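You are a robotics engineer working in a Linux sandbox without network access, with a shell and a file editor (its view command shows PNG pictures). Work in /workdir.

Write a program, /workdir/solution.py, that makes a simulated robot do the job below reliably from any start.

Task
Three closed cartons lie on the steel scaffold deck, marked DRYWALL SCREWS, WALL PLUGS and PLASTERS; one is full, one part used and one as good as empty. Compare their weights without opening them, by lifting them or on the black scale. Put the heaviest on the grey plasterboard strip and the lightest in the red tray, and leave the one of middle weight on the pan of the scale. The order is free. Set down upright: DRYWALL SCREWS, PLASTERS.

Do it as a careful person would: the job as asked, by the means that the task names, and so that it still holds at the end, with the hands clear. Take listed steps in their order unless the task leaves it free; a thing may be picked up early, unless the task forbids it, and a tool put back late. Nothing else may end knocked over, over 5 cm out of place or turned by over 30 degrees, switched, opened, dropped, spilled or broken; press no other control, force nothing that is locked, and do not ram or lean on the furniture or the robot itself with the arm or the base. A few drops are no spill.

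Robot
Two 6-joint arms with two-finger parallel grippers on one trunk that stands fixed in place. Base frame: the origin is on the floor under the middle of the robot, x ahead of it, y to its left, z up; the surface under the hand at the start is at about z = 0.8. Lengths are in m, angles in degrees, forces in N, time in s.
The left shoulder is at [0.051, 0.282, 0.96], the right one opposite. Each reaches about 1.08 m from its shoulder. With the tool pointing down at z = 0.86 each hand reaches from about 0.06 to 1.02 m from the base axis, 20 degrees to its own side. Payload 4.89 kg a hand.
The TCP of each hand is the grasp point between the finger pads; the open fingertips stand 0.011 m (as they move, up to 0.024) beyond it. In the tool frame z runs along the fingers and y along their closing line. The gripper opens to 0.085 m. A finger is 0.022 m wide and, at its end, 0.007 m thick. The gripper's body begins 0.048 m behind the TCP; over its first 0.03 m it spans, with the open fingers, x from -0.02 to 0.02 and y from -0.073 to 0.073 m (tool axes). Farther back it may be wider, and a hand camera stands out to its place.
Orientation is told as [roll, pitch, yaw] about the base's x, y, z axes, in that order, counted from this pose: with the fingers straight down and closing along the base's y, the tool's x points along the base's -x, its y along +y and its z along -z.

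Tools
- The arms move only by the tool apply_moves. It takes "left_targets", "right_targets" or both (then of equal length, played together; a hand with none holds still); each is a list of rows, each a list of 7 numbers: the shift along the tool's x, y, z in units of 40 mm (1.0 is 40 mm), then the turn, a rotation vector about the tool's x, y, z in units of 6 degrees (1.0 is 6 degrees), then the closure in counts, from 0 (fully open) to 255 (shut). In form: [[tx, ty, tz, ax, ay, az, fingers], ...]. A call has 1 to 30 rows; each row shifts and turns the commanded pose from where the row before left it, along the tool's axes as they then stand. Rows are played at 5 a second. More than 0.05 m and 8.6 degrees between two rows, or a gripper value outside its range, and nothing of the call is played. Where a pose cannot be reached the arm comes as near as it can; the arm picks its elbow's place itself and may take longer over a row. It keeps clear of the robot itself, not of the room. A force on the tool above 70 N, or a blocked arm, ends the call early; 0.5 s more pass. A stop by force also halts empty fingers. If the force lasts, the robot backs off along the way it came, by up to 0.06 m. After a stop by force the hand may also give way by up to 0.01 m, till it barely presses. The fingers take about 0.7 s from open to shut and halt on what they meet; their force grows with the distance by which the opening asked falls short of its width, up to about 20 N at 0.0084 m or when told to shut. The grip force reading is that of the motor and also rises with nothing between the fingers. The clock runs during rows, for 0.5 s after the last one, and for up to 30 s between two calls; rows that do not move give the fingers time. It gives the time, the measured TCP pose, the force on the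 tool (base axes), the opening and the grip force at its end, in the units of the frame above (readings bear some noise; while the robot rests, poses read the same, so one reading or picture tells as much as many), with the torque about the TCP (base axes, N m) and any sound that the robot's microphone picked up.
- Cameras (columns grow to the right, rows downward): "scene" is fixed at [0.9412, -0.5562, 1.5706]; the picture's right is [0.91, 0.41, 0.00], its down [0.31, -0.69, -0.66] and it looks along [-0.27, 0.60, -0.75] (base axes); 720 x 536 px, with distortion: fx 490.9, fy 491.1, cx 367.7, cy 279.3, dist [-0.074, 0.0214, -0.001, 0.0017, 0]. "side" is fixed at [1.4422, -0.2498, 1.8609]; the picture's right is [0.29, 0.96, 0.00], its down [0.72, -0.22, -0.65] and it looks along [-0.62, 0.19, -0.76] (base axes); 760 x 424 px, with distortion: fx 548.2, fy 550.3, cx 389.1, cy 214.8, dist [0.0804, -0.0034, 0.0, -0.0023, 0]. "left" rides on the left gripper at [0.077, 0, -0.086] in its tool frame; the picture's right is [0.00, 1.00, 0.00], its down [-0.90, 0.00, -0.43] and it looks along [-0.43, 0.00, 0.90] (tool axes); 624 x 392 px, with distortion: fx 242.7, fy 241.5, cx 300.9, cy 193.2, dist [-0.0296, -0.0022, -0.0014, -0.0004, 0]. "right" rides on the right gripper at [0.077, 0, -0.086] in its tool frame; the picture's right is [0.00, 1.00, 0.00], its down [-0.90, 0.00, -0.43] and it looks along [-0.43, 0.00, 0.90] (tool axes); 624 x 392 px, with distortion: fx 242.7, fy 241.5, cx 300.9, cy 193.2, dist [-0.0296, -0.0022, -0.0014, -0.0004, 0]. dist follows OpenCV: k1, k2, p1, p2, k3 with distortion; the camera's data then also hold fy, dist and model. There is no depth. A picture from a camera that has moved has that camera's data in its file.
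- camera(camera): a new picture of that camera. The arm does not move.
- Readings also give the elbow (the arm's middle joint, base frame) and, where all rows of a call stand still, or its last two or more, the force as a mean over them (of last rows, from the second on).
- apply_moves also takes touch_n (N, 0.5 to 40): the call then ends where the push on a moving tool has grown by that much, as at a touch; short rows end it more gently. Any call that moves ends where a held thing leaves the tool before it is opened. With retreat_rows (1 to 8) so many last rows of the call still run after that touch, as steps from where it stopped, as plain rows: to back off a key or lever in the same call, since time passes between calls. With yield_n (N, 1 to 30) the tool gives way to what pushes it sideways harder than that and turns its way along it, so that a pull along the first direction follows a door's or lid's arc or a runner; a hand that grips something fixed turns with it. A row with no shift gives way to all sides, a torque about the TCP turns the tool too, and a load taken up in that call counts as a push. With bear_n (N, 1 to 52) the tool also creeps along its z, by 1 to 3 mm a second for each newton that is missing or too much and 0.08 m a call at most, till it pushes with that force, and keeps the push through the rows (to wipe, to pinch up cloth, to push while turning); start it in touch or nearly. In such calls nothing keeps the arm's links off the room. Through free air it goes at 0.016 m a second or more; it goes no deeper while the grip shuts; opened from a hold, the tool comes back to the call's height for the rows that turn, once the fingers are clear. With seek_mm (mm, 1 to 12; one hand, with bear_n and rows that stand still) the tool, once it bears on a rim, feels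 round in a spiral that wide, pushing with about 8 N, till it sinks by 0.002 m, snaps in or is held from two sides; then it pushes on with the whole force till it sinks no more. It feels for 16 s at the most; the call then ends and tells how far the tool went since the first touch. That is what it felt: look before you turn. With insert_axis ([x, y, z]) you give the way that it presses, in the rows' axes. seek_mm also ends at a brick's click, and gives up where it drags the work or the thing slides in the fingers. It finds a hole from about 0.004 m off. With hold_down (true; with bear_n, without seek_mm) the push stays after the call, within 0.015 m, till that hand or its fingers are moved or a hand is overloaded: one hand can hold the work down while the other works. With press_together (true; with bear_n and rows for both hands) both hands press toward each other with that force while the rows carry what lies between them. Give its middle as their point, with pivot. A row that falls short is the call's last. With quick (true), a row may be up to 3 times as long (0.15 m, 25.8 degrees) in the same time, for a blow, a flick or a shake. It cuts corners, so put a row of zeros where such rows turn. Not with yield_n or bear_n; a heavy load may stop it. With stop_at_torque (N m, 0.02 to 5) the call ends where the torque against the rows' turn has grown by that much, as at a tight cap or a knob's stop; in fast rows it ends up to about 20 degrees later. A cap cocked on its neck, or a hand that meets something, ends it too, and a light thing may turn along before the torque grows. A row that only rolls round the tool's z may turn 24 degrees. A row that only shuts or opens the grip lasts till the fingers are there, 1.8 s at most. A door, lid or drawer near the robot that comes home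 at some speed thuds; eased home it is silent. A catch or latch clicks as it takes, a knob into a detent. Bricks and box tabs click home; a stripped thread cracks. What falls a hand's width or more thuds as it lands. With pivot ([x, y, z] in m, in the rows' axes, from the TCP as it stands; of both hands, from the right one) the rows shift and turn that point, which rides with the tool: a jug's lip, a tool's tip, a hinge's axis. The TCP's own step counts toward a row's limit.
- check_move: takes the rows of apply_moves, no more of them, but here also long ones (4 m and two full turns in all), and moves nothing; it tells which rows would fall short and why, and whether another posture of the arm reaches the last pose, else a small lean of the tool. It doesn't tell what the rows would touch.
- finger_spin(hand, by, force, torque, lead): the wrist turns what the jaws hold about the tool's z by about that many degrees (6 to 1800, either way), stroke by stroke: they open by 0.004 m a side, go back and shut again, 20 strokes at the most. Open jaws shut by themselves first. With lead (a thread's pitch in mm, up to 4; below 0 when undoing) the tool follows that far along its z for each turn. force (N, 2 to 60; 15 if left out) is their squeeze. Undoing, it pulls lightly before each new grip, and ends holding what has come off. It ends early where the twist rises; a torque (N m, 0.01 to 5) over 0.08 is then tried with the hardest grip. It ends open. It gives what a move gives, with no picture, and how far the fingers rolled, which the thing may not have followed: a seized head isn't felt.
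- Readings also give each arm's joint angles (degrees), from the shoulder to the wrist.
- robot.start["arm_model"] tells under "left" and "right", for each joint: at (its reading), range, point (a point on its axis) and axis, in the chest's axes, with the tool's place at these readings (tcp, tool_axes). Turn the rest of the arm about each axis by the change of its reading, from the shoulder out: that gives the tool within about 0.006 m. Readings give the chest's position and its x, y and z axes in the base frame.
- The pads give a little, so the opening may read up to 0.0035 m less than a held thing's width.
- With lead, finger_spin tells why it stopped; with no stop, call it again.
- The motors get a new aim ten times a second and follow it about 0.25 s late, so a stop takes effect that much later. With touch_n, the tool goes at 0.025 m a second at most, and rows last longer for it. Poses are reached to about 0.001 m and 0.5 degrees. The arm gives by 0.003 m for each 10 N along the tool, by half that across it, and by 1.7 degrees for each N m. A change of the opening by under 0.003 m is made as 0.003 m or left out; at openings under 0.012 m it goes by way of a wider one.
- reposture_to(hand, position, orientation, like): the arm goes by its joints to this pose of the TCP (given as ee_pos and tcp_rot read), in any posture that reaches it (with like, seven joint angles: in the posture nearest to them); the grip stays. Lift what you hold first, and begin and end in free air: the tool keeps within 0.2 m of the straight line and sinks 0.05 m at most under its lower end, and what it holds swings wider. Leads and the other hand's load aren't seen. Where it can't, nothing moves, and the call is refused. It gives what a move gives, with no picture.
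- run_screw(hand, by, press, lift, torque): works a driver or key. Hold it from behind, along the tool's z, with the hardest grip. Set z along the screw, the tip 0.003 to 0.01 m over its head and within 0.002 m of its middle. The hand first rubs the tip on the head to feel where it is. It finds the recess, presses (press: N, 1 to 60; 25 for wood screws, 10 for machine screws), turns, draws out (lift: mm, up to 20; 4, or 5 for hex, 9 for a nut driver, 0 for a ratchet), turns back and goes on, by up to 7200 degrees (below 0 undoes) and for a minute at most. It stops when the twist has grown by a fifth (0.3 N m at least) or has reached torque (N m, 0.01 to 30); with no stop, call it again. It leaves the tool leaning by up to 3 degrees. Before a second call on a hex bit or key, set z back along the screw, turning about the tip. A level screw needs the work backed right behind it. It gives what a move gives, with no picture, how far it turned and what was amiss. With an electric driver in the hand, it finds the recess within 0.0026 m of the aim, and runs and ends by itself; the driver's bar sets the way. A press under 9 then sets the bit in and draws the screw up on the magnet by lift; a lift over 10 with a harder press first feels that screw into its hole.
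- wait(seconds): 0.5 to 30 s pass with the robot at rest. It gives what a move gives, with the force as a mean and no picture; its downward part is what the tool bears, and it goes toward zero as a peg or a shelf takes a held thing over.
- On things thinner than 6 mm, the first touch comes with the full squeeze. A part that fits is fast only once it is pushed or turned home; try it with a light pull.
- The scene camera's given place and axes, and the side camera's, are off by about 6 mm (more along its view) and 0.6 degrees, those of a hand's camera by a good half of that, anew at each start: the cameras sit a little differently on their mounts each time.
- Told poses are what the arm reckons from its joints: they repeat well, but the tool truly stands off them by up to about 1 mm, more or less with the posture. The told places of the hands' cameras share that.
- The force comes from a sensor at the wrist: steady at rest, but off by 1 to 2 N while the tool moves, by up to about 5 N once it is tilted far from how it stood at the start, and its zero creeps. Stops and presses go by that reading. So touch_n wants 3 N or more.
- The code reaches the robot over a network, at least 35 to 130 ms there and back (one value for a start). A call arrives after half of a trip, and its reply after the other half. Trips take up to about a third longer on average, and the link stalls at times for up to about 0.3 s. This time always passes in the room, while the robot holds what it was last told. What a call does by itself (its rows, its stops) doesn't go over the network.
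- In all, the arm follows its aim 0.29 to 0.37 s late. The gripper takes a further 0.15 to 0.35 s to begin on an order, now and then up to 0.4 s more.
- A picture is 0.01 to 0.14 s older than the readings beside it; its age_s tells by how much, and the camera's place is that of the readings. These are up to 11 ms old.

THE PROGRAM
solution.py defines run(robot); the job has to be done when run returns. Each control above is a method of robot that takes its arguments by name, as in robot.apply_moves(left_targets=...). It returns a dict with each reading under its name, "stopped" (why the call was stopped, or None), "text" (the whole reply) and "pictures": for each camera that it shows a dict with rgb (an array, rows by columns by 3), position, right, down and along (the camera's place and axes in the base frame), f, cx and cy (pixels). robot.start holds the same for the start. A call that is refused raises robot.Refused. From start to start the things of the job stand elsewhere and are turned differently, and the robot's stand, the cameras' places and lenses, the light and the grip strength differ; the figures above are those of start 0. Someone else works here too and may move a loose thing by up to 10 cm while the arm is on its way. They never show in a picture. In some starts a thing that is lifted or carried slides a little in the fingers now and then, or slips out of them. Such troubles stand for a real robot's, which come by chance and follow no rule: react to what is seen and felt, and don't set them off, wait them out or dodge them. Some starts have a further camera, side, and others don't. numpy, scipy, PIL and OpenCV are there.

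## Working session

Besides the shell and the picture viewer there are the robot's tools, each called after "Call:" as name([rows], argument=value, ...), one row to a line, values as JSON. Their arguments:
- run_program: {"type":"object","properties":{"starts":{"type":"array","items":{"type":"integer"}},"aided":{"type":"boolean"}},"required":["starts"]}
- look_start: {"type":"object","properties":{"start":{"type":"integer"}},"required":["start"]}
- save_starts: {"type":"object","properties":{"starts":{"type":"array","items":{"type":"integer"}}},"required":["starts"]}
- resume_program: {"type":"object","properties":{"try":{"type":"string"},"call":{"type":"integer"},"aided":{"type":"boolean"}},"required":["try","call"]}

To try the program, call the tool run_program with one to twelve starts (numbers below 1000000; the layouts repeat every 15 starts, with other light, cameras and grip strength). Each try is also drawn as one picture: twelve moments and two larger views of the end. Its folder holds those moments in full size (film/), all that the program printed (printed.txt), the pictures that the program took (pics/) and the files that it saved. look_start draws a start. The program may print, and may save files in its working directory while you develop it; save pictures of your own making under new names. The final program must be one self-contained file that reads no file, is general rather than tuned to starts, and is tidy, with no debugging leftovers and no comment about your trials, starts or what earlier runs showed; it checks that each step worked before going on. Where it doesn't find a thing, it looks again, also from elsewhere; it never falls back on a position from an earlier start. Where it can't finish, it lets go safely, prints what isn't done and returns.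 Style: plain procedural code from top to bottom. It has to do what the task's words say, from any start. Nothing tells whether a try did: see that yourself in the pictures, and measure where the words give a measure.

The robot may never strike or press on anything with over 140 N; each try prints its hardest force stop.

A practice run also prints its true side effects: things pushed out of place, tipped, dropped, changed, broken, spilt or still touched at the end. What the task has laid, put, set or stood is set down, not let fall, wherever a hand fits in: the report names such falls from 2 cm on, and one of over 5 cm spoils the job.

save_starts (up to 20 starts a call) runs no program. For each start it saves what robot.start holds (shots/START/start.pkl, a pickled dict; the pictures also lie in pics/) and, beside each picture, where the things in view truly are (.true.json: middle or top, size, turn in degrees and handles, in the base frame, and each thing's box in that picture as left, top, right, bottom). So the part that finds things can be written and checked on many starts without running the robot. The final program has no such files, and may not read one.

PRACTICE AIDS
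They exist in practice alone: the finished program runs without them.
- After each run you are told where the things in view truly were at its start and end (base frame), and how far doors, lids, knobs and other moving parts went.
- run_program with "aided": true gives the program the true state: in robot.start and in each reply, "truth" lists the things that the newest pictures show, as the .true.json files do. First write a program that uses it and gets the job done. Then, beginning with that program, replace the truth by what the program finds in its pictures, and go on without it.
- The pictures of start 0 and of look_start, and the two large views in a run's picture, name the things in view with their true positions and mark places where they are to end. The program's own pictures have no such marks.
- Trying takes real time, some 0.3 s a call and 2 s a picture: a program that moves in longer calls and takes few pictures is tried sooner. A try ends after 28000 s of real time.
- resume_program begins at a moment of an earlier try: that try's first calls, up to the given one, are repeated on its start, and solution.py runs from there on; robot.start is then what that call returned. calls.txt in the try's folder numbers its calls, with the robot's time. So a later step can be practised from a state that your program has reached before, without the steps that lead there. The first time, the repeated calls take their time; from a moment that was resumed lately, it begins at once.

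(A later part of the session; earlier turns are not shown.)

```bash
cd /workdir; sed -n 700,1020p dev/main.py; cat dev/mk.sh dev/tr.sh
```

```text
    return True


# ---------------------------------------------------------------- planning

def gripper_room(S, name, tools, opening):
    points = placed(tools, np.vstack(gripper_shape(opening)))
    return np.minimum(room_around(S, name, points), points[..., 2].min(-1) - DECK + 0.003)


def crowding(room):
    """The cost of leaving the gripper only this much room."""
    return np.where(room < -0.002, np.inf, 250 * np.maximum(0.008 - room, 0) + AWKWARD_COST * (room < LEAST_ROOM))


def usable(name, hand, cartons, grasps):
    """Whether the hand can hold the carton so, both where it rests and lifted clear."""
    tools = cartons @ grasps
    lift = np.maximum(DECK + CLUTTER_HEIGHT + 0.025 + half_height(name, cartons) - cartons[..., 2, 3], 0.03)
    return within_reach(hand, tools) & within_reach(hand, at_height(tools, tools[..., 2, 3] + lift))


def grasp_options(S, name):
    """Every way to take the carton where it is, cheapest first. A grasp is the tool's pose in the carton's frame."""
    carton, size, options = S.things[name], SIZE[name], []
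    top = np.abs(carton[2, :3]).argmax()
    up = np.eye(3)[top] * np.sign(carton[2, top])
    steepest = 45 if is_tipped(carton) else 30
    lean, along, overlap = lattice(range(-steepest, steepest + 1, 15), np.arange(-2, 3) * 0.008, OVERLAPS).T
    for axis, sign in product(range(3), (1, -1)):
        width = size[axis]
        if axis == top or width > FULL_OPENING - 0.004:
            continue
        closing = sign * np.eye(3)[axis]
        ahead = np.cross(closing, up)
        opening = min(width + 0.014, FULL_OPENING)
        grasps = pose_of(np.column_stack([ahead, closing, up]) @ turn('y', lean) @ TOOL_DOWN,
                         np.outer(along, ahead) + np.outer(size[top] / 2 - overlap + finger_length(width), up))
        tools = carton @ grasps
        rooms = gripper_room(S, name, tools, opening)
        costs = (np.abs(lean) / 15 + 50 * np.abs(along) + 50 * (OVERLAPS[0] - overlap) + crowding(rooms)
                 + AWKWARD_COST * (opening - width < 0.008) + np.abs(angles_of(tools)[:, 2]) / 400)
        for failed in S.failed_grasps:
            offsets = tools[:, :3, 3] - failed[:3, 3]
            costs += 2 * alike(tools, failed, 0.006, 10)
            costs += 3 * (np.linalg.norm(offsets[:, :2], axis=1) < 0.04) * (offsets[:, 2] < -0.003)
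        costs[distance_to(name, np.eye(4), placed(grasps, gripper_shape(opening)[1])).min(1) < 0.008] = np.inf
        for hand in SIDE:
            for k in np.flatnonzero(np.isfinite(costs) & usable(name, hand, carton, grasps)):
                options.append(SimpleNamespace(name=name, hand=hand, grasp=grasps[k], width=width, opening=opening,
                                               room=rooms[k], cost=costs[k] + 0.2 * (hand != S.last_hand)))
    return sorted(options, key=lambda option: option.cost)


def free_goals(S, name, poses, costs, wanted_room):
    """Those resting poses that keep clear of the other things, with a cost for being close to them."""
    points = placed(poses, carton_shape(name))
    floors = points[..., 2].min(1, keepdims=True)
    points[..., 2] = np.maximum(points[..., 2], floors + 0.012)
    room = room_around(S, name, points)
    keep = room > 0.006
    return poses[keep], (costs + 100 * np.maximum(wanted_room - room, 0))[keep]


def middle_of(S, place):
    return at_height(S.things[place] @ pose_of(position=(0, PAN_OFFSET * (place == SCALE), 0)), floor_of(place))


def goals_on(S, name, place):
    """Upright poses on a place, squared with it and near its middle."""
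    yaws, along = lattice((0, 180) if place == STRIP else (0, 90, 180, 270),
                          np.linspace(-0.8, 0.8, 9) * TOLERANCE[place][0]).T
    poses = middle_of(S, place) @ pose_of(turn('z', yaws), np.outer(along, (1, 0, 0)) + SIZE[name] * (0, 0, 0.5))
    return free_goals(S, name, poses, 60 * np.abs(along), 0)


def goals_on_deck(S, name, attitudes):
    """Poses on the bare deck, within the span of the things first seen on it and in reach of both arms."""
    spots = lattice(*(np.arange(low, high, 0.02) for low, high in zip(S.span.min(0), S.span.max(0))), [DECK + 0.14])
    spots = spots[[cv2.pointPolygonTest(S.span, (x, y), True) > -0.02 for x, y, _ in spots]]
    spots = spots[np.all([within_reach(hand, tool_pose(spots)) for hand in SIDE], 0)]
    turned = np.concatenate([headings(30) @ attitude for attitude in attitudes])
    poses = pose_of(turned[:, None], spots).reshape(-1, 4, 4)
    poses = at_height(poses, DECK + half_height(name, poses))
    poses, costs = free_goals(S, name, poses, np.zeros(len(poses)), 0)
    cartons = [distance_to(other, pose, placed(poses, carton_shape(name))).min(1)
               for other, pose in S.things.items() if other != name and other in CARTONS]
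    return poses, costs + 100 * np.maximum(0.04 - np.min(cartons + [np.ones(len(poses))], 0), 0)


def best_goal(S, option, start, goals):
    """The cheapest of the goals to which this grasp can bring the carton, as (cost, pose)."""
    poses, costs = goals
    keep = usable(option.name, option.hand, poses, option.grasp) if len(poses) else []
    if not np.any(keep):
        return np.inf, None
    poses, tools = poses[keep], poses[keep] @ option.grasp
    costs = (costs[keep] + np.abs(angles_of(tools) - angles_of(start @ option.grasp)).sum(1) / 300
             + np.linalg.norm(poses[:, :3, 3] - start[:3, 3], axis=1))
    few = np.argsort(costs)[:40]
    costs = costs[few] + crowding(gripper_room(S, option.name, tools[few], option.opening))
    return costs.min(), poses[few[costs.argmin()]] if np.isfinite(costs.min()) else None


def plan(S, name, goals, place=None):
    """The cheapest grasp and goal for moving a carton, or None. Passing over other cartons costs extra."""
    best, start = None, S.things[name]
    for option in grasp_options(S, name):
        if best and option.cost >= best.cost:
            break
        cost, goal = best_goal(S, option, start, goals)
        if option.cost + cost < (best.cost if best else np.inf):
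            best = SimpleNamespace(**{**vars(option), 'cost': option.cost + cost, 'goal': goal, 'place': place,
                                      'is_detour': False})
    if best:
        way = np.linspace(start[:3, 3], best.goal[:3, 3], 12)
        best.cost += sum(2 * (distance_to(other, pose, way).min() < SIZE[name][0] / 2)
                         for other, pose in S.things.items() if other in CARTONS and other != name)
    return best


def stands_in(S, name, place):
    if name not in S.things or place not in S.things or name in S.unsettled:
        return False
    local = np.linalg.inv(middle_of(S, place)) @ S.things[name]
    offset = local[:3, 3] - SIZE[name] * (0, 0, 0.5)
    return local[2, 2] > 0.99 and np.all(np.abs(offset) < (*TOLERANCE[place], 0.01))


def destinations(S):
    return dict(zip(sorted(S.weights, key=S.weights.get, reverse=True), PLACES)) if len(S.weights) == 3 else {}


def detours(S, name, extra_cost):
    """Moves to a free spot on the deck. A tipped carton is turned upright there, or on end as a first step."""
    pose, jobs = S.things[name], []
    stages = [[np.eye(3)]]
    if is_tipped(pose):
        stages += [[turn('y', 90), turn('y', -90)], [laid_flat(pose)[0][:3, :3]]]
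    for stage, attitudes in enumerate(stages if S.detours[name] < MOST_DETOURS else []):
        job = plan(S, name, goals_on_deck(S, name, attitudes))
        if job:
            job.cost += DETOUR_COST * (1 + S.detours[name]) + 7 * stage + extra_cost
            job.is_detour = True
            jobs.append(job)
    return jobs


def next_job(S):
    """What to move next: weigh, else deliver, else bring a carton into better reach or out of the way."""
    known = [name for name in CARTONS if name in S.things]
    if len(S.weights) < 3:
        pending = [name for name in known if name not in S.weights]
        jobs = [plan(S, name, (S.things[name][None], np.zeros(1))) for name in pending if name not in S.unsettled]
    else:
        wanted = {name: place for name, place in destinations(S).items() if name in known and place in S.things}
        pending = [name for name, place in wanted.items() if not stands_in(S, name, place)]
        jobs = [plan(S, name, goals_on(S, name, wanted[name]), wanted[name]) for name in pending]
    if all(job.cost > DETOUR_COST for job in jobs if job):
        for name in known:
            shape = placed(S.things[name], carton_shape(name))
            if any(distance_to(other, S.things[other], shape).min() < 0.05 for other in pending):
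                jobs += detours(S, name, 3 * (name not in pending))
    return min(filter(None, jobs), key=lambda job: job.cost, default=None)


# ---------------------------------------------------------------- handling a carton

def backed_off(tool, by):
    """The pose that much higher along the faces that the fingers close on."""
    way = (0, 0, 1) - tool[2, 1] * tool[:3, 1]
    return shifted(tool, by * way / way[2])


def approach(S, job):
    """Brings the open fingers just over the carton and measures it twice. True if the planned grasp still suits."""
    hand, name = job.hand, job.name
    go_to_station(S, 'left' if hand == 'right' else 'right', PARKED)
    S.opening[hand], S.last_hand = FULL_OPENING, hand
    for close in (False, True):
        expected = S.things[name]
        tool = expected @ job.grasp
        if close:
            S.opening[hand] = job.opening
            top = expected[2, 3] + half_height(name, expected)
            arrived = move(S, hand, backed_off(tool, top + 0.032 - tool[2, 3]), 0.02, touch=6)
        else:
            arrived = travel(S, hand, shifted(tool, (0, 0, 0.07)))
        if not (arrived and look_closely(S, hand, name)):
            survey(S)
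            return False
        if not alike(S.things[name], expected, *((0.005, 4) if close else (0.012, 8))):
            return False
    return gripper_room(S, name, S.things[name] @ job.grasp, job.opening) > min(job.room, LEAST_ROOM) - 0.0015


def pick_up(S, job):
    """Takes the carton, as gently as its weight allows, and weighs it if that is still to do. True if it is held."""
    hand, name = job.hand, job.name
    tool = S.things[name] @ job.grasp
    move(S, hand, backed_off(tool, tool_of(S.now, hand)[2, 3] - tool[2, 3]), 0.01)
    move(S, hand, tool, 0.003, touch=5)
    if not alike(tool_of(S.now, hand), tool, 0.005, 3):
        S.failed_grasps += [tool, tool_of(S.now, hand)]
        return False
    empty = load_on(S, hand)
    set_jaws(S, hand, job.width - GENTLE_SQUEEZE)
    if not holding(S, hand) or abs(S.now[hand + '_width'] - job.width) > 0.005:
        S.failed_grasps.append(tool)
        return False
    S.held = job
    weight = S.weights.get(name)
    if weight is None:
        move_up(S, hand, 0.005, 0.005)
        weight = load_on(S, hand) - empty
    if weight > 2:
        force, squeeze = S.now[hand + '_grasp_force'], S.now[hand + '_width'] - S.opening[hand]
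        further = np.clip(0.001 + squeeze * (FIRM_GRIP / max(force, 1) - 1), 0.003, 0.009)
        set_jaws(S, hand, S.opening[hand] - further)
    if name not in S.weights:
        # Both readings follow a move downward, so that the sensor's lag is the same in them.
        lifted = move_up(S, hand, 0.026, 0.01) and move_up(S, hand, -0.005, 0.005)
        weight = load_on(S, hand) - empty
        if lifted and holding(S, hand):
            S.weights[name] = weight
            print(f'{name} weighs {max(weight, 0):.1f} N')
    return holding(S, hand)


def lower(S, hand, target):
    """Lowers the held carton until it rests, expecting that with the tool at the target. Gives how much higher."""
    for offset, step in ((0.015, 0.005), (-0.03, 0.002)):
        stage = shifted(target, (0, 0, offset))
        if tool_of(S.now, hand)[2, 3] > stage[2, 3] + 0.002 and not move(S, hand, stage, step, touch=3.5):
            break
    return tool_of(S.now, hand)[2, 3] - target[2, 3]


def let_go(S, hand, opening):
    set_jaws(S, hand, opening)
    S.held = None
    tool = tool_of(S.now, hand)
    move(S, hand, backed_off(tool, 0.065), 0.02)


def carry(S, job):
    """Brings the held carton over its goal, and follows the place if that has been moved. True if it is there."""
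    hand, origin, cameras = job.hand, S.things[job.name], [*S.fixed_cameras, job.hand]
    for checked in range(3):
        if job.goal is None or not (travel(S, hand, job.goal @ job.grasp) and holding(S, hand)):
            return False
        if checked == 2 or not (job.place and new_places(S, views_of(S, take_pictures(S, cameras)), [job.place])):
            return True
        if not travel(S, hand, origin @ job.grasp):  # out of the cameras' way, to measure the place
            return False
        S.things.update(new_places(S, views_of(S, take_pictures(S, cameras)), [job.place]))
        job.goal = best_goal(S, job, origin, goals_on(S, job.name, job.place))[1]


def put_down(S, job):
    """Rests the held carton at its goal, or else where it was. True if it rests at the goal."""
    hand, origin = job.hand, S.things[job.name]
    if not (job.place or job.is_detour):
        job.goal = origin
    if job.goal is origin or carry(S, job):
        error = lower(S, hand, job.goal @ job.grasp)
        if error < 0.02 or job.goal is origin:
            return -0.01 < error < 0.02 and holding(S, hand)
    if holding(S, hand):
        arrived = travel(S, hand, origin @ job.grasp)
        if holding(S, hand):
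            lower(S, hand, origin @ job.grasp if arrived else at_height(tool_of(S.now, hand), DECK + 0.04))
    return False


def do_job(S, job):
    if not approach(S, job):
        return
    done = pick_up(S, job) and put_down(S, job)
    if done:
        S.things[job.name] = job.goal
        S.unsettled.discard(job.name)
        S.detours[job.name] += job.is_detour
    elif S.held:
        S.unsettled.add(job.name)
    let_go(S, job.hand, job.opening)
    if not (done and stands_upright(S.things, job.name) and look_closely(S, job.hand, job.name)):
        survey(S)


def run(robot):
    S = SimpleNamespace(robot=robot, now=robot.start, things={}, weights={}, mounts={}, held=None, last_hand='right',
                        unsettled=set(), failed_grasps=[], detours=dict.fromkeys(CARTONS, 0),
                        opening=dict.fromkeys(SIDE, FULL_OPENING),
                        fixed_cameras=[camera for camera in robot.start['pictures'] if camera not in SIDE])
    try:
        survey(S)
        middles = [pose[:2, 3] for pose in S.things.values()] or [WORK_MIDDLE[:2]]
        S.span = cv2.convexHull(np.float32(middles))[:, 0]
        for _ in range(MOST_JOBS):
            job = next_job(S)
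            if job is None:
                survey(S)
                job = next_job(S)
            if job is None:
                break
            do_job(S, job)
    except (robot.Refused, RuntimeError) as trouble:
        print('Stopped early:', trouble)
        if S.held:
            lower(S, S.held.hand, at_height(tool_of(S.now, S.held.hand), DECK + 0.04))
            let_go(S, S.held.hand, S.held.opening)

    for name in [*CARTONS, *PLACES]:
        place = destinations(S).get(name)
        if name not in S.things:
            print(f'Not done: {name} was not found')
        elif name in CARTONS and place is None:
            print(f'Not done: {name} is not sorted, as not all cartons were weighed')
        elif name in CARTONS:
            print(f"{'Done' if stands_in(S, name, place) else 'Not done'}: {name} to the {place}")
#!/bin/bash
cd /workdir/dev; if [ "$1" = final ]; then cp main.py ../solution.py; else cat main.py wrap.py $2 > ../solution.py; fi; python3 -m py_compile ../solution.py; rm -rf ../__pycache__
#!/bin/bash
# short digest of runs
for d in "$@"; do echo "== $d"; grep -E "!!|weighs|NEXT|False|stopped in|Not|Stopped|MISSING|MOVED|\['" $d/trace.txt | grep -v "UPDATE_PLACES False" | grep -v "move<lower" | grep -v "NEXT_JOB None" | sed 's/ grasp .*room/ room/; s/DRYWALL //; s/NEXT_JOB //; s/plasterboard //' | cut -c1-200; done
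```

```bash
cd /workdir; cat dev/wrap.py dev/scen.py dev/rl.py dev/t8.py dev/t5.py
```

```text
# ---- development wrapper
import pickle, time as _time
_NAME={SCREWS:'drywall screw box',PLUGS:'wall plug box',PLASTERS:'plaster box',STRIP:'plasterboard strip',SCALE:'bench scale',TRAY:'reject tray'}
_F=open('trace.txt','w'); _print=print
def print(*a):
    _print(*a,file=_F,flush=True)
    if str(a[0]).startswith(('Not','Stopped')): _print(*a)
_T={}; _S=[None]; _LOG=[]; _N=[0]
def _note(r,what):
    for t in r.get('truth',[]) or []:
        for n,k in _NAME.items():
            if t['name']==k:
                old=_T.get(n); S=_S[0]
                if old and not (S and S.held and S.held.name==n) and (np.linalg.norm(np.subtract(old['centre'],t['centre']))>.004 or abs((old['yaw']-t['yaw']+180)%360-180)>3):
                    print('   !! moved',n,old['centre'],old['yaw'],'->',t['centre'],t['yaw'],t['tilt'],what)
                _T[n]=t
class _Proxy:
    def __init__(s,robot): s._r=robot; s.start=robot.start; s.Refused=robot.Refused; _LOG.append(('start',{},robot.start)); _note(robot.start,'start')
    def __getattr__(s,k):
        def f(**kw):
            r=getattr(s._r,k)(**kw); _LOG.append((k,kw,r)); _N[0]+=1; _note(r,k)
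            if k!='camera':
                S=_S[0]; h='left' if 'left_targets' in kw else 'right' if 'right_targets' in kw else S.last_hand; ex=''
                if S and S.held and S.held.name in _T:
                    t=_T[S.held.name]; tool=tool_of(r,S.held.hand); c=tool@np.linalg.inv(S.held.grasp)
                    ex='held %s tilt %s'%(np.round(1000*tool[:3,:3].T@(np.array(t['centre'])-c[:3,3])),t['tilt'])
                import sys; fr=sys._getframe(1); names=[]
                while fr and len(names)<3: names.append(fr.f_code.co_name); fr=fr.f_back
                print(' ',_N[0],r['time_s'],h[0],'<'.join(n for n in names if n[0]!='_'),r[h+'_ee_pos'],r[h+'_tcp_rot'],'F',r[h+'_ft_force'],'w',r[h+'_width'],r[h+'_grasp_force'],ex,(r['stopped'] or '')[:70],[l[:150] for l in r['text'].split('\n') if ':' not in l or 'sound' in l or 'short' in l or 'reach' in l] or '')
            return r
        return f
def _err(S,names):
    out=[]
    for n in names:
        if n not in S.things: out.append(n[:6]+' MISSING')
        elif n in _T:
            p=S.things[n]; t=_T[n]; per=180 if n in (STRIP,TRAY) else 360
            out.append('%s %s y%.1f t%.0f/%s'%(n[:6],np.round(1000*(p[:3,3]-t['centre']),1),(np.degrees(np.arctan2(p[1,0],p[0,0]))-t['yaw']+per/2)%per-per/2,np.degrees(np.arccos(np.clip(p[2,2],-1,1))),t['tilt']))
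        else: out.append('%s at %s up %s'%(n[:6],np.round(S.things[n][:3,3],3),np.round(S.things[n][2,:3],2)))
    return ' | '.join(out)
def _wrap(name,after):
    f=globals()[name]
    def _g(S,*a,**k):
        _S[0]=S; t0=_time.process_time(); r=f(S,*a,**k); m=after(S,r,*a)
        if m: print(name.upper(),m,'%.1fs'%(_time.process_time()-t0))
        return r
    globals()[name]=_g
_wrap('survey',lambda S,r:_err(S,SIZE))
_wrap('look_closely',lambda S,r,h,n:'%s %s'%(r,_err(S,[n]+[c for c in CARTONS if c!=n])))
_wrap('new_places',lambda S,r,v,names:'MOVED %s'%{k:np.round(p[:2,3],3) for k,p in r.items()} if r and all(k in S.things for k in r) else '')
_wrap('next_job',lambda S,j:'None' if j is None else '%s %s -> %s goal %s tool %s cost %.2f grasp %s room %.4f'%(j.name,j.hand,j.place,np.round(j.goal[:3,3],3),np.round(angles_of(j.goal@j.grasp)),j.cost,np.round(j.grasp[:3,3],3),gripper_room(S,j.name,S.things[j.name]@j.grasp,j.opening)))
_wrap('lower',lambda S,r,*a:'%.4f'%r)
_wrap('approach',lambda S,r,*a:'' if r else 'False')
_wrap('pick_up',lambda S,r,*a:'' if r else 'False')
_wrap('put_down',lambda S,r,*a:'' if r else 'False')
_run=run
def run(robot):
    try: _run(_Proxy(robot))
    finally:
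        if type(robot).__name__!='Replay':
            for k,kw,r in _LOG:
                for p in r.get('pictures',{}).values(): p['rgb']=cv2.imencode('.png',np.asarray(p['rgb']))[1]
            pickle.dump([(k,kw,dict(r)) for k,kw,r in _LOG],open('log.pkl','wb'))

# ---- scenarios (practice only): leave a carton tipped or leaning, then let the program recover
import os,re
_SIG={0: [0.676, -0.043], 1: [0.64, 0.02], 2: [0.489, 0.012], 3: [0.613, 0.02], 4: [0.609, -0.078], 5: [0.558, 0.021], 6: [0.68, -0.061], 7: [0.678, 0.023], 8: [0.514, 0.026], 9: [0.566, -0.026], 10: [0.526, -0.067], 11: [0.624, -0.051], 12: [0.603, -0.026], 13: [0.615, -0.007], 14: [0.591, 0.01]}
_next=next_job; _done=[False]
def _scenario(S):
    name,kind=_SCEN[min(_SIG,key=lambda n:np.linalg.norm(np.subtract(_SIG[n],_T[SCREWS]['centre'][:2])))]
    job=plan(S,name,(S.things[name][None],np.zeros(1)))
    while not approach(S,job): job=plan(S,name,(S.things[name][None],np.zeros(1)))
    assert pick_up(S,job); S.weights.pop(name,None)
    p=S.things[name]; h=job.hand
    if kind[0]=='roll':
        goal=shifted(p@pose_of(turn('x',kind[1])),(0,0,0.035))
    elif kind[0]=='on':
        _,other,dx,dy,yaw=kind
        goal=S.things[other]@pose_of(turn('z',yaw),(dx,dy,SIZE[other][2]/2+SIZE[name][2]/2))
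        if not within_reach(h,goal@job.grasp): goal=goal@pose_of(turn('z',180))
    travel(S,h,goal@job.grasp)
    if kind[0]=='roll': move(S,h,goal@job.grasp,0.01,touch=4)
    else: lower(S,h,goal@job.grasp)
    S.unsettled.add(name); let_go(S,h,FULL_OPENING); print('SCENARIO set',name,kind); survey(S)
def next_job(S):
    if not _done[0]:
        _done[0]=True; _scenario(S)
    return _next(S)
_SCEN={5:(SCREWS,('roll',52)),11:(SCREWS,('roll',-52)),3:(PLUGS,('on',SCALE,-0.10,0.02,90)),8:(SCREWS,('on',STRIP,0,-0.052,0)),
       0:(PLASTERS,('on',TRAY,0.0,0.085,90)),7:(PLUGS,('on',SCREWS,0.0,0.0,0))}
"""offline access to a run's log"""
import pickle, cv2, numpy as np
from common import Rz
from main import *
NAME={SCREWS:'drywall screw box',PLUGS:'wall plug box',PLASTERS:'plaster box',STRIP:'plasterboard strip',SCALE:'bench scale',TRAY:'reject tray'}
np.set_printoptions(precision=3,suppress=True,linewidth=200)
def load_log(run):
    L=pickle.load(open(f'/workdir/runs/{run}/log.pkl','rb'))
    for k,kw,r in L:
        for p in r.get('pictures',{}).values():
            if p['rgb'].ndim<3: p['rgb']=cv2.imdecode(p['rgb'],1)
        if k=='camera': r.update({a:b for a,b in last.items() if a not in r and a not in('truth','pictures')})
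        else: last=r
    return L
def truths(L,upto):
    T={}
    for k,kw,r in L[:upto+1]:
        for t in r.get('truth',[]) or []:
            for n,v in NAME.items():
                if t['name']==v: T[n]=t
    return T
def true_things(L,upto):
    return {n:pose_of(Rz(t['yaw']),t['centre']) for n,t in truths(L,upto).items()}
def state(L):
    S=SimpleNamespace(things={},weights={},mounts={},held=None,last_hand='right',unsettled=set(),failed_grasps=[],opening=dict.fromkeys(SIDE,FULL_OPENING))
    for hand in SIDE:
        own=[(r['pictures'][hand],r) for k,kw,r in L[:10] if k in('start','camera') and hand in r['pictures'] and (k=='start' or kw['camera']==hand)]
        S.mounts[hand]=mount_error([(make_view(p),tool_of(r,hand)) for p,r in own])
    return S
def view_at(S,L,i):
    k,kw,r=L[i]; assert k=='camera',k
    return views_of(S,[(kw['camera'],r['pictures'][kw['camera']],r)])[0]
def tilt(p): return np.degrees(np.arccos(np.clip(p[2,2],-1,1)))
from rl import *
import os,time,sys
for run in sys.argv[1:]:
    L=load_log(run); S=state(L)
    idx=[i for i,(k,kw,r) in enumerate(L[:12]) if k=='camera']
    T=true_things(L,idx[-1]); views=[view_at(S,L,i) for i in idx]
    for cam in ('scene','side'):
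        for v in views:
            if v.camera==cam:
                o=[T[n][:3,3]-s.pose[:3,3] for n in CARTONS for s in [sighting(T,v,n,T[n])] if s]
                S.mounts[cam]=np.mean(o,0)
    views=[view_at(S,L,i) for i in idx]
    out=[]
    for name in CARTONS:
        t0=time.time(); p=find_fallen(T,views,name)
        out.append('None' if p is None else '%s t%.1f'%(np.round(1000*(p[:3,3]-T[name][:3,3])),tilt(p)))
    print(run,*out,'%.1fs'%(time.time()-t0),sep=' | ')
from common import *
import main as M, time
from main import *
NAME={SCREWS:'drywall screw box',PLUGS:'wall plug box',PLASTERS:'plaster box',STRIP:'plasterboard strip',SCALE:'bench scale',TRAY:'reject tray'}
np.set_printoptions(precision=3,suppress=True)
for n in range(15):
    T=truth(n); things={}
    for k,v in NAME.items():
        t=T[v]; things[k]=pose_of(Rz(t['yaw']),[*t['centre'][:2],DECK+SIZE[k][2]/2])
    S=SimpleNamespace(things=things,weights={},held=None,last_hand='right',unsettled=set(),failed_grasps=[],detours=dict.fromkeys(CARTONS,0))
    S.span=cv2.convexHull(np.float32([p[:2,3] for p in things.values()]))[:,0]
    print('layout',n); t0=time.time()
    for i in range(12):
        j=next_job(S)
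        if j is None: break
        a=angles_of(S.things[j.name]@j.grasp); b=angles_of(j.goal@j.grasp)
        mv=np.linalg.norm(j.goal-S.things[j.name])>1e-6
        print('   %-6s %-5s %-6s'%(j.name[:6],j.hand,(j.place or ('SPOT' if mv else 'weigh'))[:6]),'cost %.1f room %.0f along %.0f depth %.0f lean %.0f yaw %.0f->%.0f'%(j.cost,1000*gripper_room(S,j.name,S.things[j.name]@j.grasp,j.opening),1000*j.grasp[0,3],1000*(SIZE[j.name][2]/2-j.grasp[2,3]),a[1],a[2],b[2]),(np.linalg.inv(middle_of(S,j.place))@j.goal)[:2,3] if j.place else j.goal[:2,3] if mv else '') if (mv or j.cost>.5) else None
        S.weights[j.name]={SCREWS:10,PLUGS:5,PLASTERS:0}[j.name]; S.things[j.name]=j.goal; S.last_hand=j.hand; S.detours[j.name]+=j.is_detour
    print('   done',[bool(stands_in(S,c,p)) for c,p in destinations(S).items()],'%.1fs'%(time.time()-t0))
```

```bash
cd /workdir; cp dev/main.py dev/main_v4.py; dev/mk.sh final; wc -l solution.py
```

```text
1020 solution.py
```

Call:
run_program(starts=[105,106,107,108,109,110])

```text
start 105: the program ran to its end; ended at 495 s after 239 calls; force stops 0; side effects: none; picture: runs/010_start105/film.png
truly, at the start (base frame, m): drywall screw box middle [0.676, -0.043, 0.84], turned -178.0 degrees; plasterboard strip middle [0.873, -0.022, 0.81], turned -122.0 degrees; plaster box middle [0.571, 0.085, 0.83], turned 172.0 degrees; reject tray middle [0.88, -0.29, 0.825], turned 0.0 degrees; wall plug box middle [0.686, -0.217, 0.83], turned -90.0 degrees; bench scale pan top [0.67, 0.288, 0.818], turned 0.0 degrees; bench scale middle [0.67, 0.27, 0.809], turned 0.0 degrees; bench scale tare button middle [0.725, 0.184, 0.819], slid to -0.0 (shut 0.0, open 0.002); angle grinder switch middle [0.594, -0.448,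 0.877], turned to -0.0 degrees (shut 0.0, open 60.0); grinder wheel middle [0.685, -0.348, 0.851], turned to -0.0 degrees (shut 0.0, open 360.0); angle grinder middle [0.596, -0.467, 0.836], turned 67.0 degrees; cordless screwdriver chuck middle [0.796, 0.428, 0.824], turned to -0.0 degrees (shut 0.0, open 360.0); battery pack middle [0.536, -0.573, 0.845], turned 67.0 degrees
truly, at the end (base frame, m): drywall screw box middle [0.875, -0.024, 0.856], turned -121.0 degrees; plasterboard strip middle [0.873, -0.022, 0.81], turned -122.0 degrees; plaster box middle [0.882, -0.292, 0.834], turned -179.0 degrees; reject tray middle [0.88, -0.29, 0.825], turned 0.0 degrees; wall plug box middle [0.672, 0.288, 0.848], turned -90.0 degrees; grinder wheel middle [0.685, -0.348, 0.851], turned to -0.0 degrees (shut 0.0, open 360.0); angle grinder switch middle [0.594, -0.448, 0.877], turned to -0.0 degrees (shut 0.0, open 60.0); bench scale middle [0.67, 0.27, 0.809], turned 0.0 degrees; bench scale tare button middle [0.725, 0.184, 0.819], slid to -0.0 (shut 0.0, open 0.002); angle grinder middle [0.596, -0.467, 0.836], turned 67.0 degrees
truly, parts that move: bench scale tare button slides from 0 (shut) to 2 (open) mm: -0 at the start, -0 to -0 on the way, -0 at the end; angle grinder switch turns from 0 (shut) to 60 (open) degrees: -0 at the start, -0 to -0 on the way, -0 at the end; grinder wheel turns from 0 (shut) to 360 (open) degrees: -0 at the start, -0 to -0 on the way, -0 at the end; cordless screwdriver chuck turns from 0 (shut) to 360 (open) degrees: -0 at the start, -0 to -0 on the way, -0 at the end; screwdriver direction switch turns from 0 (shut) to 60 (open) degrees: -0 at the start, -0 to -0 on the way, -0 at the end; cordless screwdriver run button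 slides from 0 (shut) to 4 (open) mm: -0 at the start, -0 to -0 on the way, -0 at the end; pack A catch turns from 0 (shut) to 28 (open) degrees: -0 at the start, -0 to -0 on the way, -0 at the end
DRYWALL SCREWS weighs 10.5 N
PLASTERS weighs 0.2 N
WALL PLUGS weighs 4.8 N
Done: DRYWALL SCREWS to the plasterboard strip
Done: WALL PLUGS to the scale
Done: PLASTERS to the red tray

start 106: the program ran to its end; ended at 432 s after 231 calls; force stops 0; side effects: none; picture: runs/010_start106/film.png
truly, at the start (base frame, m): drywall screw box middle [0.64, 0.02, 0.84], turned 0.0 degrees; plasterboard strip middle [0.873, 0.028, 0.81], turned -122.0 degrees; plaster box middle [0.58, 0.119, 0.83], turned 35.0 degrees; reject tray middle [0.88, -0.24, 0.825], turned 0.0 degrees; wall plug box middle [0.696, -0.095, 0.83], turned -3.0 degrees; bench scale pan top [0.67, 0.338, 0.818], turned 0.0 degrees; grinder wheel middle [0.685, -0.298, 0.851], turned to -0.0 degrees (shut 0.0, open 360.0); angle grinder switch middle [0.594, -0.398, 0.877], turned to -0.0 degrees (shut 0.0, open 60.0); angle grinder middle [0.596, -0.417, 0.836], turned 67.0 degrees; bench scale middle [0.67, 0.32, 0.809], turned 0.0 degrees; bench scale tare button middle [0.725, 0.234, 0.819], slid to -0.0 (shut 0.0, open 0.002); battery pack middle [0.536, -0.523, 0.845], turned 67.0 degrees; grinding disc middle [0.772, -0.427, 0.803], turned 30.0 degrees; steel square middle [0.86, -0.064, 0.802], turned -22.0 degrees; pack A catch middle [0.516, -0.572, 0.844], turned to -0.0 degrees (shut 0.0, open 28.0)
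truly, at the end (base frame, m): drywall screw box middle [0.872, 0.031, 0.856], turned 60.0 degrees; plasterboard strip middle [0.874, 0.028, 0.81], turned -123.0 degrees; plaster box middle [0.879, -0.239, 0.834], turned 0.0 degrees; reject tray middle [0.88, -0.24, 0.825], turned 0.0 degrees; wall plug box middle [0.67, 0.338, 0.848], turned 0.0 degrees; bench scale pan top [0.67, 0.338, 0.818], turned 0.0 degrees; angle grinder switch middle [0.594, -0.398, 0.877], turned to -0.0 degrees (shut 0.0, open 60.0); grinder wheel middle [0.685, -0.298, 0.851], turned to -0.0 degrees (shut 0.0, open 360.0); angle grinder middle [0.596, -0.417, 0.836], turned 67.0 degrees; bench scale middle [0.67, 0.32, 0.809], turned 0.0 degrees; bench scale tare button middle [0.725, 0.234, 0.819], slid to -0.0 (shut 0.0, open 0.002); battery pack middle [0.536, -0.523, 0.845], turned 67.0 degrees
truly, parts that move: grinder wheel turns from 0 (shut) to 360 (open) degrees: -0 at the start, -0 to -0 on the way, -0 at the end; angle grinder switch turns from 0 (shut) to 60 (open) degrees: -0 at the start, -0 to -0 on the way, -0 at the end; bench scale tare button slides from 0 (shut) to 2 (open) mm: -0 at the start, -0 to -0 on the way, -0 at the end; pack A catch turns from 0 (shut) to 28 (open) degrees: -0 at the start, -0 to -0 on the way, -0 at the end; screwdriver direction switch turns from 0 (shut) to 60 (open) degrees: -0 at the start, -0 to -0 on the way, -0 at the end; cordless screwdriver chuck turns from 0 (shut) to 360 (open) degrees: -0 at the start, -0 to -0 on the way, -0 at the end; cordless screwdriver run button slides from 0 (shut) to 4 (open) mm: -0 at the start, -0 to -0 on the way, -0 at the end
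DRYWALL SCREWS weighs 10.1 N
WALL PLUGS weighs 5.8 N
PLASTERS weighs 0.6 N
Done: DRYWALL SCREWS to the plasterboard strip
Done: WALL PLUGS to the scale
Done: PLASTERS to the red tray

start 107: the program ran to its end; ended at 269 s after 145 calls; force stops 0; side effects: none; picture: runs/010_start107/film.png
truly, at the start (base frame, m): drywall screw box middle [0.489, 0.012, 0.84], turned 129.0 degrees; plasterboard strip middle [0.773, 0.028, 0.81], turned -122.0 degrees; plaster box middle [0.469, 0.148, 0.83], turned 15.0 degrees; reject tray middle [0.78, -0.24, 0.825], turned 0.0 degrees; wall plug box middle [0.585, -0.137, 0.83], turned -91.0 degrees; bench scale pan top [0.57, 0.338, 0.818], turned 0.0 degrees; bench scale tare button middle [0.625, 0.234, 0.819], slid to -0.0 (shut 0.0, open 0.002); bench scale middle [0.57, 0.32, 0.809], turned 0.0 degrees; screwdriver direction switch middle [0.768, 0.431, 0.855], turned to -0.0 degrees (shut 0.0, open 60.0); grinder wheel middle [0.585, -0.298, 0.851], turned to -0.0 degrees (shut 0.0, open 360.0); cordless screwdriver chuck middle [0.696, 0.478, 0.824], turned to -0.0 degrees (shut 0.0, open 360.0); cordless screwdriver middle [0.794, 0.443, 0.824], turned 144.0 degrees; cordless screwdriver run button middle [0.775, 0.457, 0.824], slid to -0.0 (shut 0.0, open 0.004); angle grinder switch middle [0.494, -0.398, 0.877], turned to -0.0 degrees (shut 0.0, open 60.0); angle grinder middle [0.496, -0.417, 0.836], turned 67.0 degrees; steel square middle [0.76, -0.064, 0.802], turned -22.0 degrees
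truly, at the end (base frame, m): drywall screw box middle [0.772, 0.028, 0.856], turned -121.0 degrees; plasterboard strip middle [0.773, 0.028, 0.81], turned -122.0 degrees; plaster box middle [0.782, -0.241, 0.834], turned 0.0 degrees; reject tray middle [0.78, -0.24, 0.825], turned 0.0 degrees; wall plug box middle [0.571, 0.338, 0.848], turned -89.0 degrees; bench scale pan top [0.57, 0.338, 0.818], turned 0.0 degrees; grinder wheel middle [0.585, -0.298, 0.851], turned to -0.0 degrees (shut 0.0, open 360.0); angle grinder switch middle [0.494, -0.398, 0.877], turned to -0.0 degrees (shut 0.0, open 60.0); bench scale tare button middle [0.625, 0.234, 0.819], slid to -0.0 (shut 0.0, open 0.002); bench scale middle [0.57, 0.32, 0.809], turned 0.0 degrees; angle grinder middle [0.496, -0.417, 0.836], turned 67.0 degrees; grinding disc middle [0.672, -0.427, 0.803], turned 30.0 degrees; screwdriver direction switch middle [0.768, 0.431, 0.855], turned to -0.0 degrees (shut 0.0, open 60.0); cordless screwdriver chuck middle [0.696, 0.478, 0.824], turned to -0.0 degrees (shut 0.0, open 360.0); steel square middle [0.76, -0.064, 0.802], turned -22.0 degrees; battery pack middle [0.436, -0.523, 0.845], turned 67.0 degrees
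truly, parts that move: bench scale tare button slides from 0 (shut) to 2 (open) mm: -0 at the start, -0 to -0 on the way, -0 at the end; screwdriver direction switch turns from 0 (shut) to 60 (open) degrees: -0 at the start, -0 to -0 on the way, -0 at the end; grinder wheel turns from 0 (shut) to 360 (open) degrees: -0 at the start, -0 to -0 on the way, -0 at the end; cordless screwdriver chuck turns from 0 (shut) to 360 (open) degrees: -0 at the start, -0 to -0 on the way, -0 at the end; cordless screwdriver run button slides from 0 (shut) to 4 (open) mm: -0 at the start, -0 to -0 on the way, -0 at the end; angle grinder switch turns from 0 (shut) to 60 (open) degrees: -0 at the start, -0 to -0 on the way, -0 at the end; pack A catch turns from 0 (shut) to 28 (open) degrees: -0 at the start, -0 to -0 on the way, -0 at the end
DRYWALL SCREWS weighs 11.0 N
WALL PLUGS weighs 5.3 N
PLASTERS weighs 0.8 N
Done: DRYWALL SCREWS to the plasterboard strip
Done: WALL PLUGS to the scale
Done: PLASTERS to the red tray

start 108: the program ran to its end; ended at 243 s after 139 calls; force stops 0; side effects: none; picture: runs/010_start108/film.png
truly, at the start (base frame, m): drywall screw box middle [0.613, 0.02, 0.84], turned -145.0 degrees; plasterboard strip middle [0.823, 0.028, 0.81], turned -122.0 degrees; plaster box middle [0.661, 0.145, 0.83], turned 160.0 degrees; reject tray middle [0.83, -0.24, 0.825], turned 0.0 degrees; wall plug box middle [0.52, -0.106, 0.83], turned 1.0 degrees; bench scale pan top [0.62, 0.338, 0.818], turned 0.0 degrees; grinder wheel middle [0.635, -0.298, 0.851], turned to -0.0 degrees (shut 0.0, open 360.0); bench scale middle [0.62, 0.32, 0.809], turned 0.0 degrees; angle grinder switch middle [0.544, -0.398, 0.877], turned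 to -0.0 degrees (shut 0.0, open 60.0); bench scale tare button middle [0.675, 0.234, 0.819], slid to -0.0 (shut 0.0, open 0.002); angle grinder middle [0.546, -0.417, 0.836], turned 67.0 degrees; cordless screwdriver chuck middle [0.746, 0.478, 0.824], turned to -0.0 degrees (shut 0.0, open 360.0); steel square middle [0.81, -0.064, 0.802], turned -22.0 degrees; screwdriver direction switch middle [0.818, 0.431, 0.855], turned to -0.0 degrees (shut 0.0, open 60.0); grinding disc middle [0.722, -0.427, 0.803], turned 30.0 degrees; battery pack middle [0.486, -0.523, 0.845], turned 67.0 degrees
truly, at the end (base frame, m): drywall screw box middle [0.824, 0.026, 0.856], turned -120.0 degrees; plasterboard strip middle [0.823, 0.028, 0.81], turned -122.0 degrees; plaster box middle [0.834, -0.241, 0.834], turned -180.0 degrees; reject tray middle [0.83, -0.24, 0.825], turned 0.0 degrees; wall plug box middle [0.624, 0.339, 0.848], turned 0.0 degrees; bench scale pan top [0.62, 0.338, 0.818], turned 0.0 degrees; grinder wheel middle [0.635, -0.298, 0.851], turned to -0.0 degrees (shut 0.0, open 360.0); angle grinder switch middle [0.544, -0.398, 0.877], turned to -0.0 degrees (shut 0.0, open 60.0); bench scale tare button middle [0.675, 0.234, 0.819], slid to -0.0 (shut 0.0, open 0.002); angle grinder middle [0.546, -0.417, 0.836], turned 67.0 degrees; bench scale middle [0.62, 0.32, 0.809], turned 0.0 degrees; grinding disc middle [0.722, -0.427, 0.803], turned 30.0 degrees; battery pack middle [0.486, -0.523, 0.845], turned 67.0 degrees; screwdriver direction switch middle [0.818, 0.431, 0.855], turned to -0.0 degrees (shut 0.0, open 60.0)
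truly, parts that move: grinder wheel turns from 0 (shut) to 360 (open) degrees: -0 at the start, -0 to -0 on the way, -0 at the end; angle grinder switch turns from 0 (shut) to 60 (open) degrees: -0 at the start, -0 to -0 on the way, -0 at the end; bench scale tare button slides from 0 (shut) to 2 (open) mm: -0 at the start, -0 to -0 on the way, -0 at the end; cordless screwdriver chuck turns from 0 (shut) to 360 (open) degrees: -0 at the start, -0 to -0 on the way, -0 at the end; screwdriver direction switch turns from 0 (shut) to 60 (open) degrees: -0 at the start, -0 to -0 on the way, -0 at the end; cordless screwdriver run button slides from 0 (shut) to 4 (open) mm: -0 at the start, -0 to -0 on the way, -0 at the end; pack A catch turns from 0 (shut) to 28 (open) degrees: -0 at the start, -0 to -0 on the way, -0 at the end
WALL PLUGS weighs 4.3 N
DRYWALL SCREWS weighs 10.9 N
PLASTERS weighs 0.5 N
Done: DRYWALL SCREWS to the plasterboard strip
Done: WALL PLUGS to the scale
Done: PLASTERS to the red tray

start 109: the program ran to its end; ended at 386 s after 192 calls; force stops 0; side effects: none; picture: runs/010_start109/film.png
truly, at the start (base frame, m): drywall screw box middle [0.609, -0.078, 0.84], turned 39.0 degrees; plasterboard strip middle [0.873, -0.072, 0.81], turned -122.0 degrees; plaster box middle [0.844, 0.164, 0.83], turned -149.0 degrees; reject tray middle [0.88, -0.34, 0.825], turned 0.0 degrees; wall plug box middle [0.59, -0.226, 0.83], turned 79.0 degrees; bench scale pan top [0.67, 0.238, 0.818], turned 0.0 degrees; bench scale middle [0.67, 0.22, 0.809], turned 0.0 degrees; grinder wheel middle [0.685, -0.398, 0.851], turned to -0.0 degrees (shut 0.0, open 360.0); angle grinder switch middle [0.594, -0.498, 0.877], turned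 to -0.0 degrees (shut 0.0, open 60.0); angle grinder middle [0.596, -0.517, 0.836], turned 67.0 degrees; bench scale tare button middle [0.725, 0.134, 0.819], slid to -0.0 (shut 0.0, open 0.002); cordless screwdriver chuck middle [0.796, 0.378, 0.824], turned to -0.0 degrees (shut 0.0, open 360.0); screwdriver direction switch middle [0.868, 0.331, 0.855], turned to -0.0 degrees (shut 0.0, open 60.0); cordless screwdriver run button middle [0.875, 0.357, 0.824], slid to -0.0 (shut 0.0, open 0.004); cordless screwdriver middle [0.894, 0.343, 0.824], turned 144.0 degrees; battery pack middle [0.536, -0.623, 0.845], turned 67.0 degrees
truly, at the end (base frame, m): drywall screw box middle [0.874, -0.069, 0.856], turned 60.0 degrees; plasterboard strip middle [0.873, -0.072, 0.81], turned -122.0 degrees; plaster box middle [0.881, -0.341, 0.834], turned -178.0 degrees; reject tray middle [0.88, -0.34, 0.825], turned 0.0 degrees; wall plug box middle [0.67, 0.241, 0.848], turned 90.0 degrees; bench scale middle [0.67, 0.22, 0.809], turned 0.0 degrees; grinder wheel middle [0.685, -0.398, 0.851], turned to -0.0 degrees (shut 0.0, open 360.0); bench scale tare button middle [0.725, 0.134, 0.819], slid to -0.0 (shut 0.0, open 0.002); angle grinder switch middle [0.594, -0.498, 0.877], turned to -0.0 degrees (shut 0.0, open 60.0); angle grinder middle [0.596, -0.517, 0.836], turned 67.0 degrees; cordless screwdriver chuck middle [0.796, 0.378, 0.824], turned to -0.0 degrees (shut 0.0, open 360.0); screwdriver direction switch middle [0.868, 0.331, 0.855], turned to -0.0 degrees (shut 0.0, open 60.0)
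truly, parts that move: grinder wheel turns from 0 (shut) to 360 (open) degrees: -0 at the start, -0 to -0 on the way, -0 at the end; angle grinder switch turns from 0 (shut) to 60 (open) degrees: -0 at the start, -0 to -0 on the way, -0 at the end; bench scale tare button slides from 0 (shut) to 2 (open) mm: -0 at the start, -0 to -0 on the way, -0 at the end; cordless screwdriver chuck turns from 0 (shut) to 360 (open) degrees: -0 at the start, -0 to -0 on the way, -0 at the end; screwdriver direction switch turns from 0 (shut) to 60 (open) degrees: -0 at the start, -0 to -0 on the way, -0 at the end; cordless screwdriver run button slides from 0 (shut) to 4 (open) mm: -0 at the start, -0 to -0 on the way, -0 at the end; pack A catch turns from 0 (shut) to 28 (open) degrees: -0 at the start, -0 to -0 on the way, -0 at the end
DRYWALL SCREWS weighs 10.4 N
WALL PLUGS weighs 4.7 N
PLASTERS weighs 0.2 N
Done: DRYWALL SCREWS to the plasterboard strip
Done: WALL PLUGS to the scale
Done: PLASTERS to the red tray

start 110: the program ran to its end; ended at 326 s after 162 calls; force stops 0; side effects: none; picture: runs/010_start110/film.png
truly, at the start (base frame, m): drywall screw box middle [0.558, 0.021, 0.84], turned 58.0 degrees; plasterboard strip middle [0.823, 0.028, 0.81], turned -122.0 degrees; plaster box middle [0.645, 0.146, 0.83], turned -175.0 degrees; reject tray middle [0.83, -0.24, 0.825], turned 0.0 degrees; wall plug box middle [0.562, -0.17, 0.83], turned 163.0 degrees; bench scale pan top [0.62, 0.338, 0.818], turned 0.0 degrees; grinder wheel middle [0.635, -0.298, 0.851], turned to -0.0 degrees (shut 0.0, open 360.0); angle grinder switch middle [0.544, -0.398, 0.877], turned to -0.0 degrees (shut 0.0, open 60.0); angle grinder middle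 [0.546, -0.417, 0.836], turned 67.0 degrees; bench scale middle [0.62, 0.32, 0.809], turned 0.0 degrees; bench scale tare button middle [0.675, 0.234, 0.819], slid to -0.0 (shut 0.0, open 0.002); cordless screwdriver chuck middle [0.746, 0.478, 0.824], turned to -0.0 degrees (shut 0.0, open 360.0); screwdriver direction switch middle [0.818, 0.431, 0.855], turned to -0.0 degrees (shut 0.0, open 60.0); battery pack middle [0.486, -0.523, 0.845], turned 67.0 degrees; grinding disc middle [0.722, -0.427, 0.803], turned 30.0 degrees; cordless screwdriver run button middle [0.825, 0.457, 0.824], slid to -0.0 (shut 0.0, open 0.004)
truly, at the end (base frame, m): drywall screw box middle [0.823, 0.027, 0.856], turned 60.0 degrees; plasterboard strip middle [0.823, 0.028, 0.81], turned -122.0 degrees; plaster box middle [0.834, -0.241, 0.834], turned -180.0 degrees; reject tray middle [0.83, -0.24, 0.825], turned 0.0 degrees; wall plug box middle [0.621, 0.336, 0.848], turned 180.0 degrees; bench scale pan top [0.62, 0.338, 0.818], turned 0.0 degrees; grinder wheel middle [0.635, -0.298, 0.851], turned to -0.0 degrees (shut 0.0, open 360.0); angle grinder switch middle [0.544, -0.398, 0.877], turned to -0.0 degrees (shut 0.0, open 60.0); bench scale tare button middle [0.675, 0.234, 0.819], slid to -0.0 (shut 0.0, open 0.002); angle grinder middle [0.546, -0.417, 0.836], turned 67.0 degrees; bench scale middle [0.62, 0.32, 0.809], turned 0.0 degrees; grinding disc middle [0.722, -0.427, 0.803], turned 30.0 degrees; battery pack middle [0.486, -0.523, 0.845], turned 67.0 degrees; screwdriver direction switch middle [0.818, 0.431, 0.855], turned to -0.0 degrees (shut 0.0, open 60.0)
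truly, parts that move: grinder wheel turns from 0 (shut) to 360 (open) degrees: -0 at the start, -0 to -0 on the way, -0 at the end; angle grinder switch turns from 0 (shut) to 60 (open) degrees: -0 at the start, -0 to -0 on the way, -0 at the end; bench scale tare button slides from 0 (shut) to 2 (open) mm: -0 at the start, -0 to -0 on the way, -0 at the end; cordless screwdriver chuck turns from 0 (shut) to 360 (open) degrees: -0 at the start, -0 to -0 on the way, -0 at the end; screwdriver direction switch turns from 0 (shut) to 60 (open) degrees: -0 at the start, -0 to -0 on the way, -0 at the end; cordless screwdriver run button slides from 0 (shut) to 4 (open) mm: -0 at the start, -0 to -0 on the way, -0 at the end; pack A catch turns from 0 (shut) to 28 (open) degrees: -0 at the start, -0 to -0 on the way, -0 at the end
PLASTERS weighs 0.6 N
WALL PLUGS weighs 5.1 N
DRYWALL SCREWS weighs 11.0 N
Done: DRYWALL SCREWS to the plasterboard strip
Done: WALL PLUGS to the scale
Done: PLASTERS to the red tray
```

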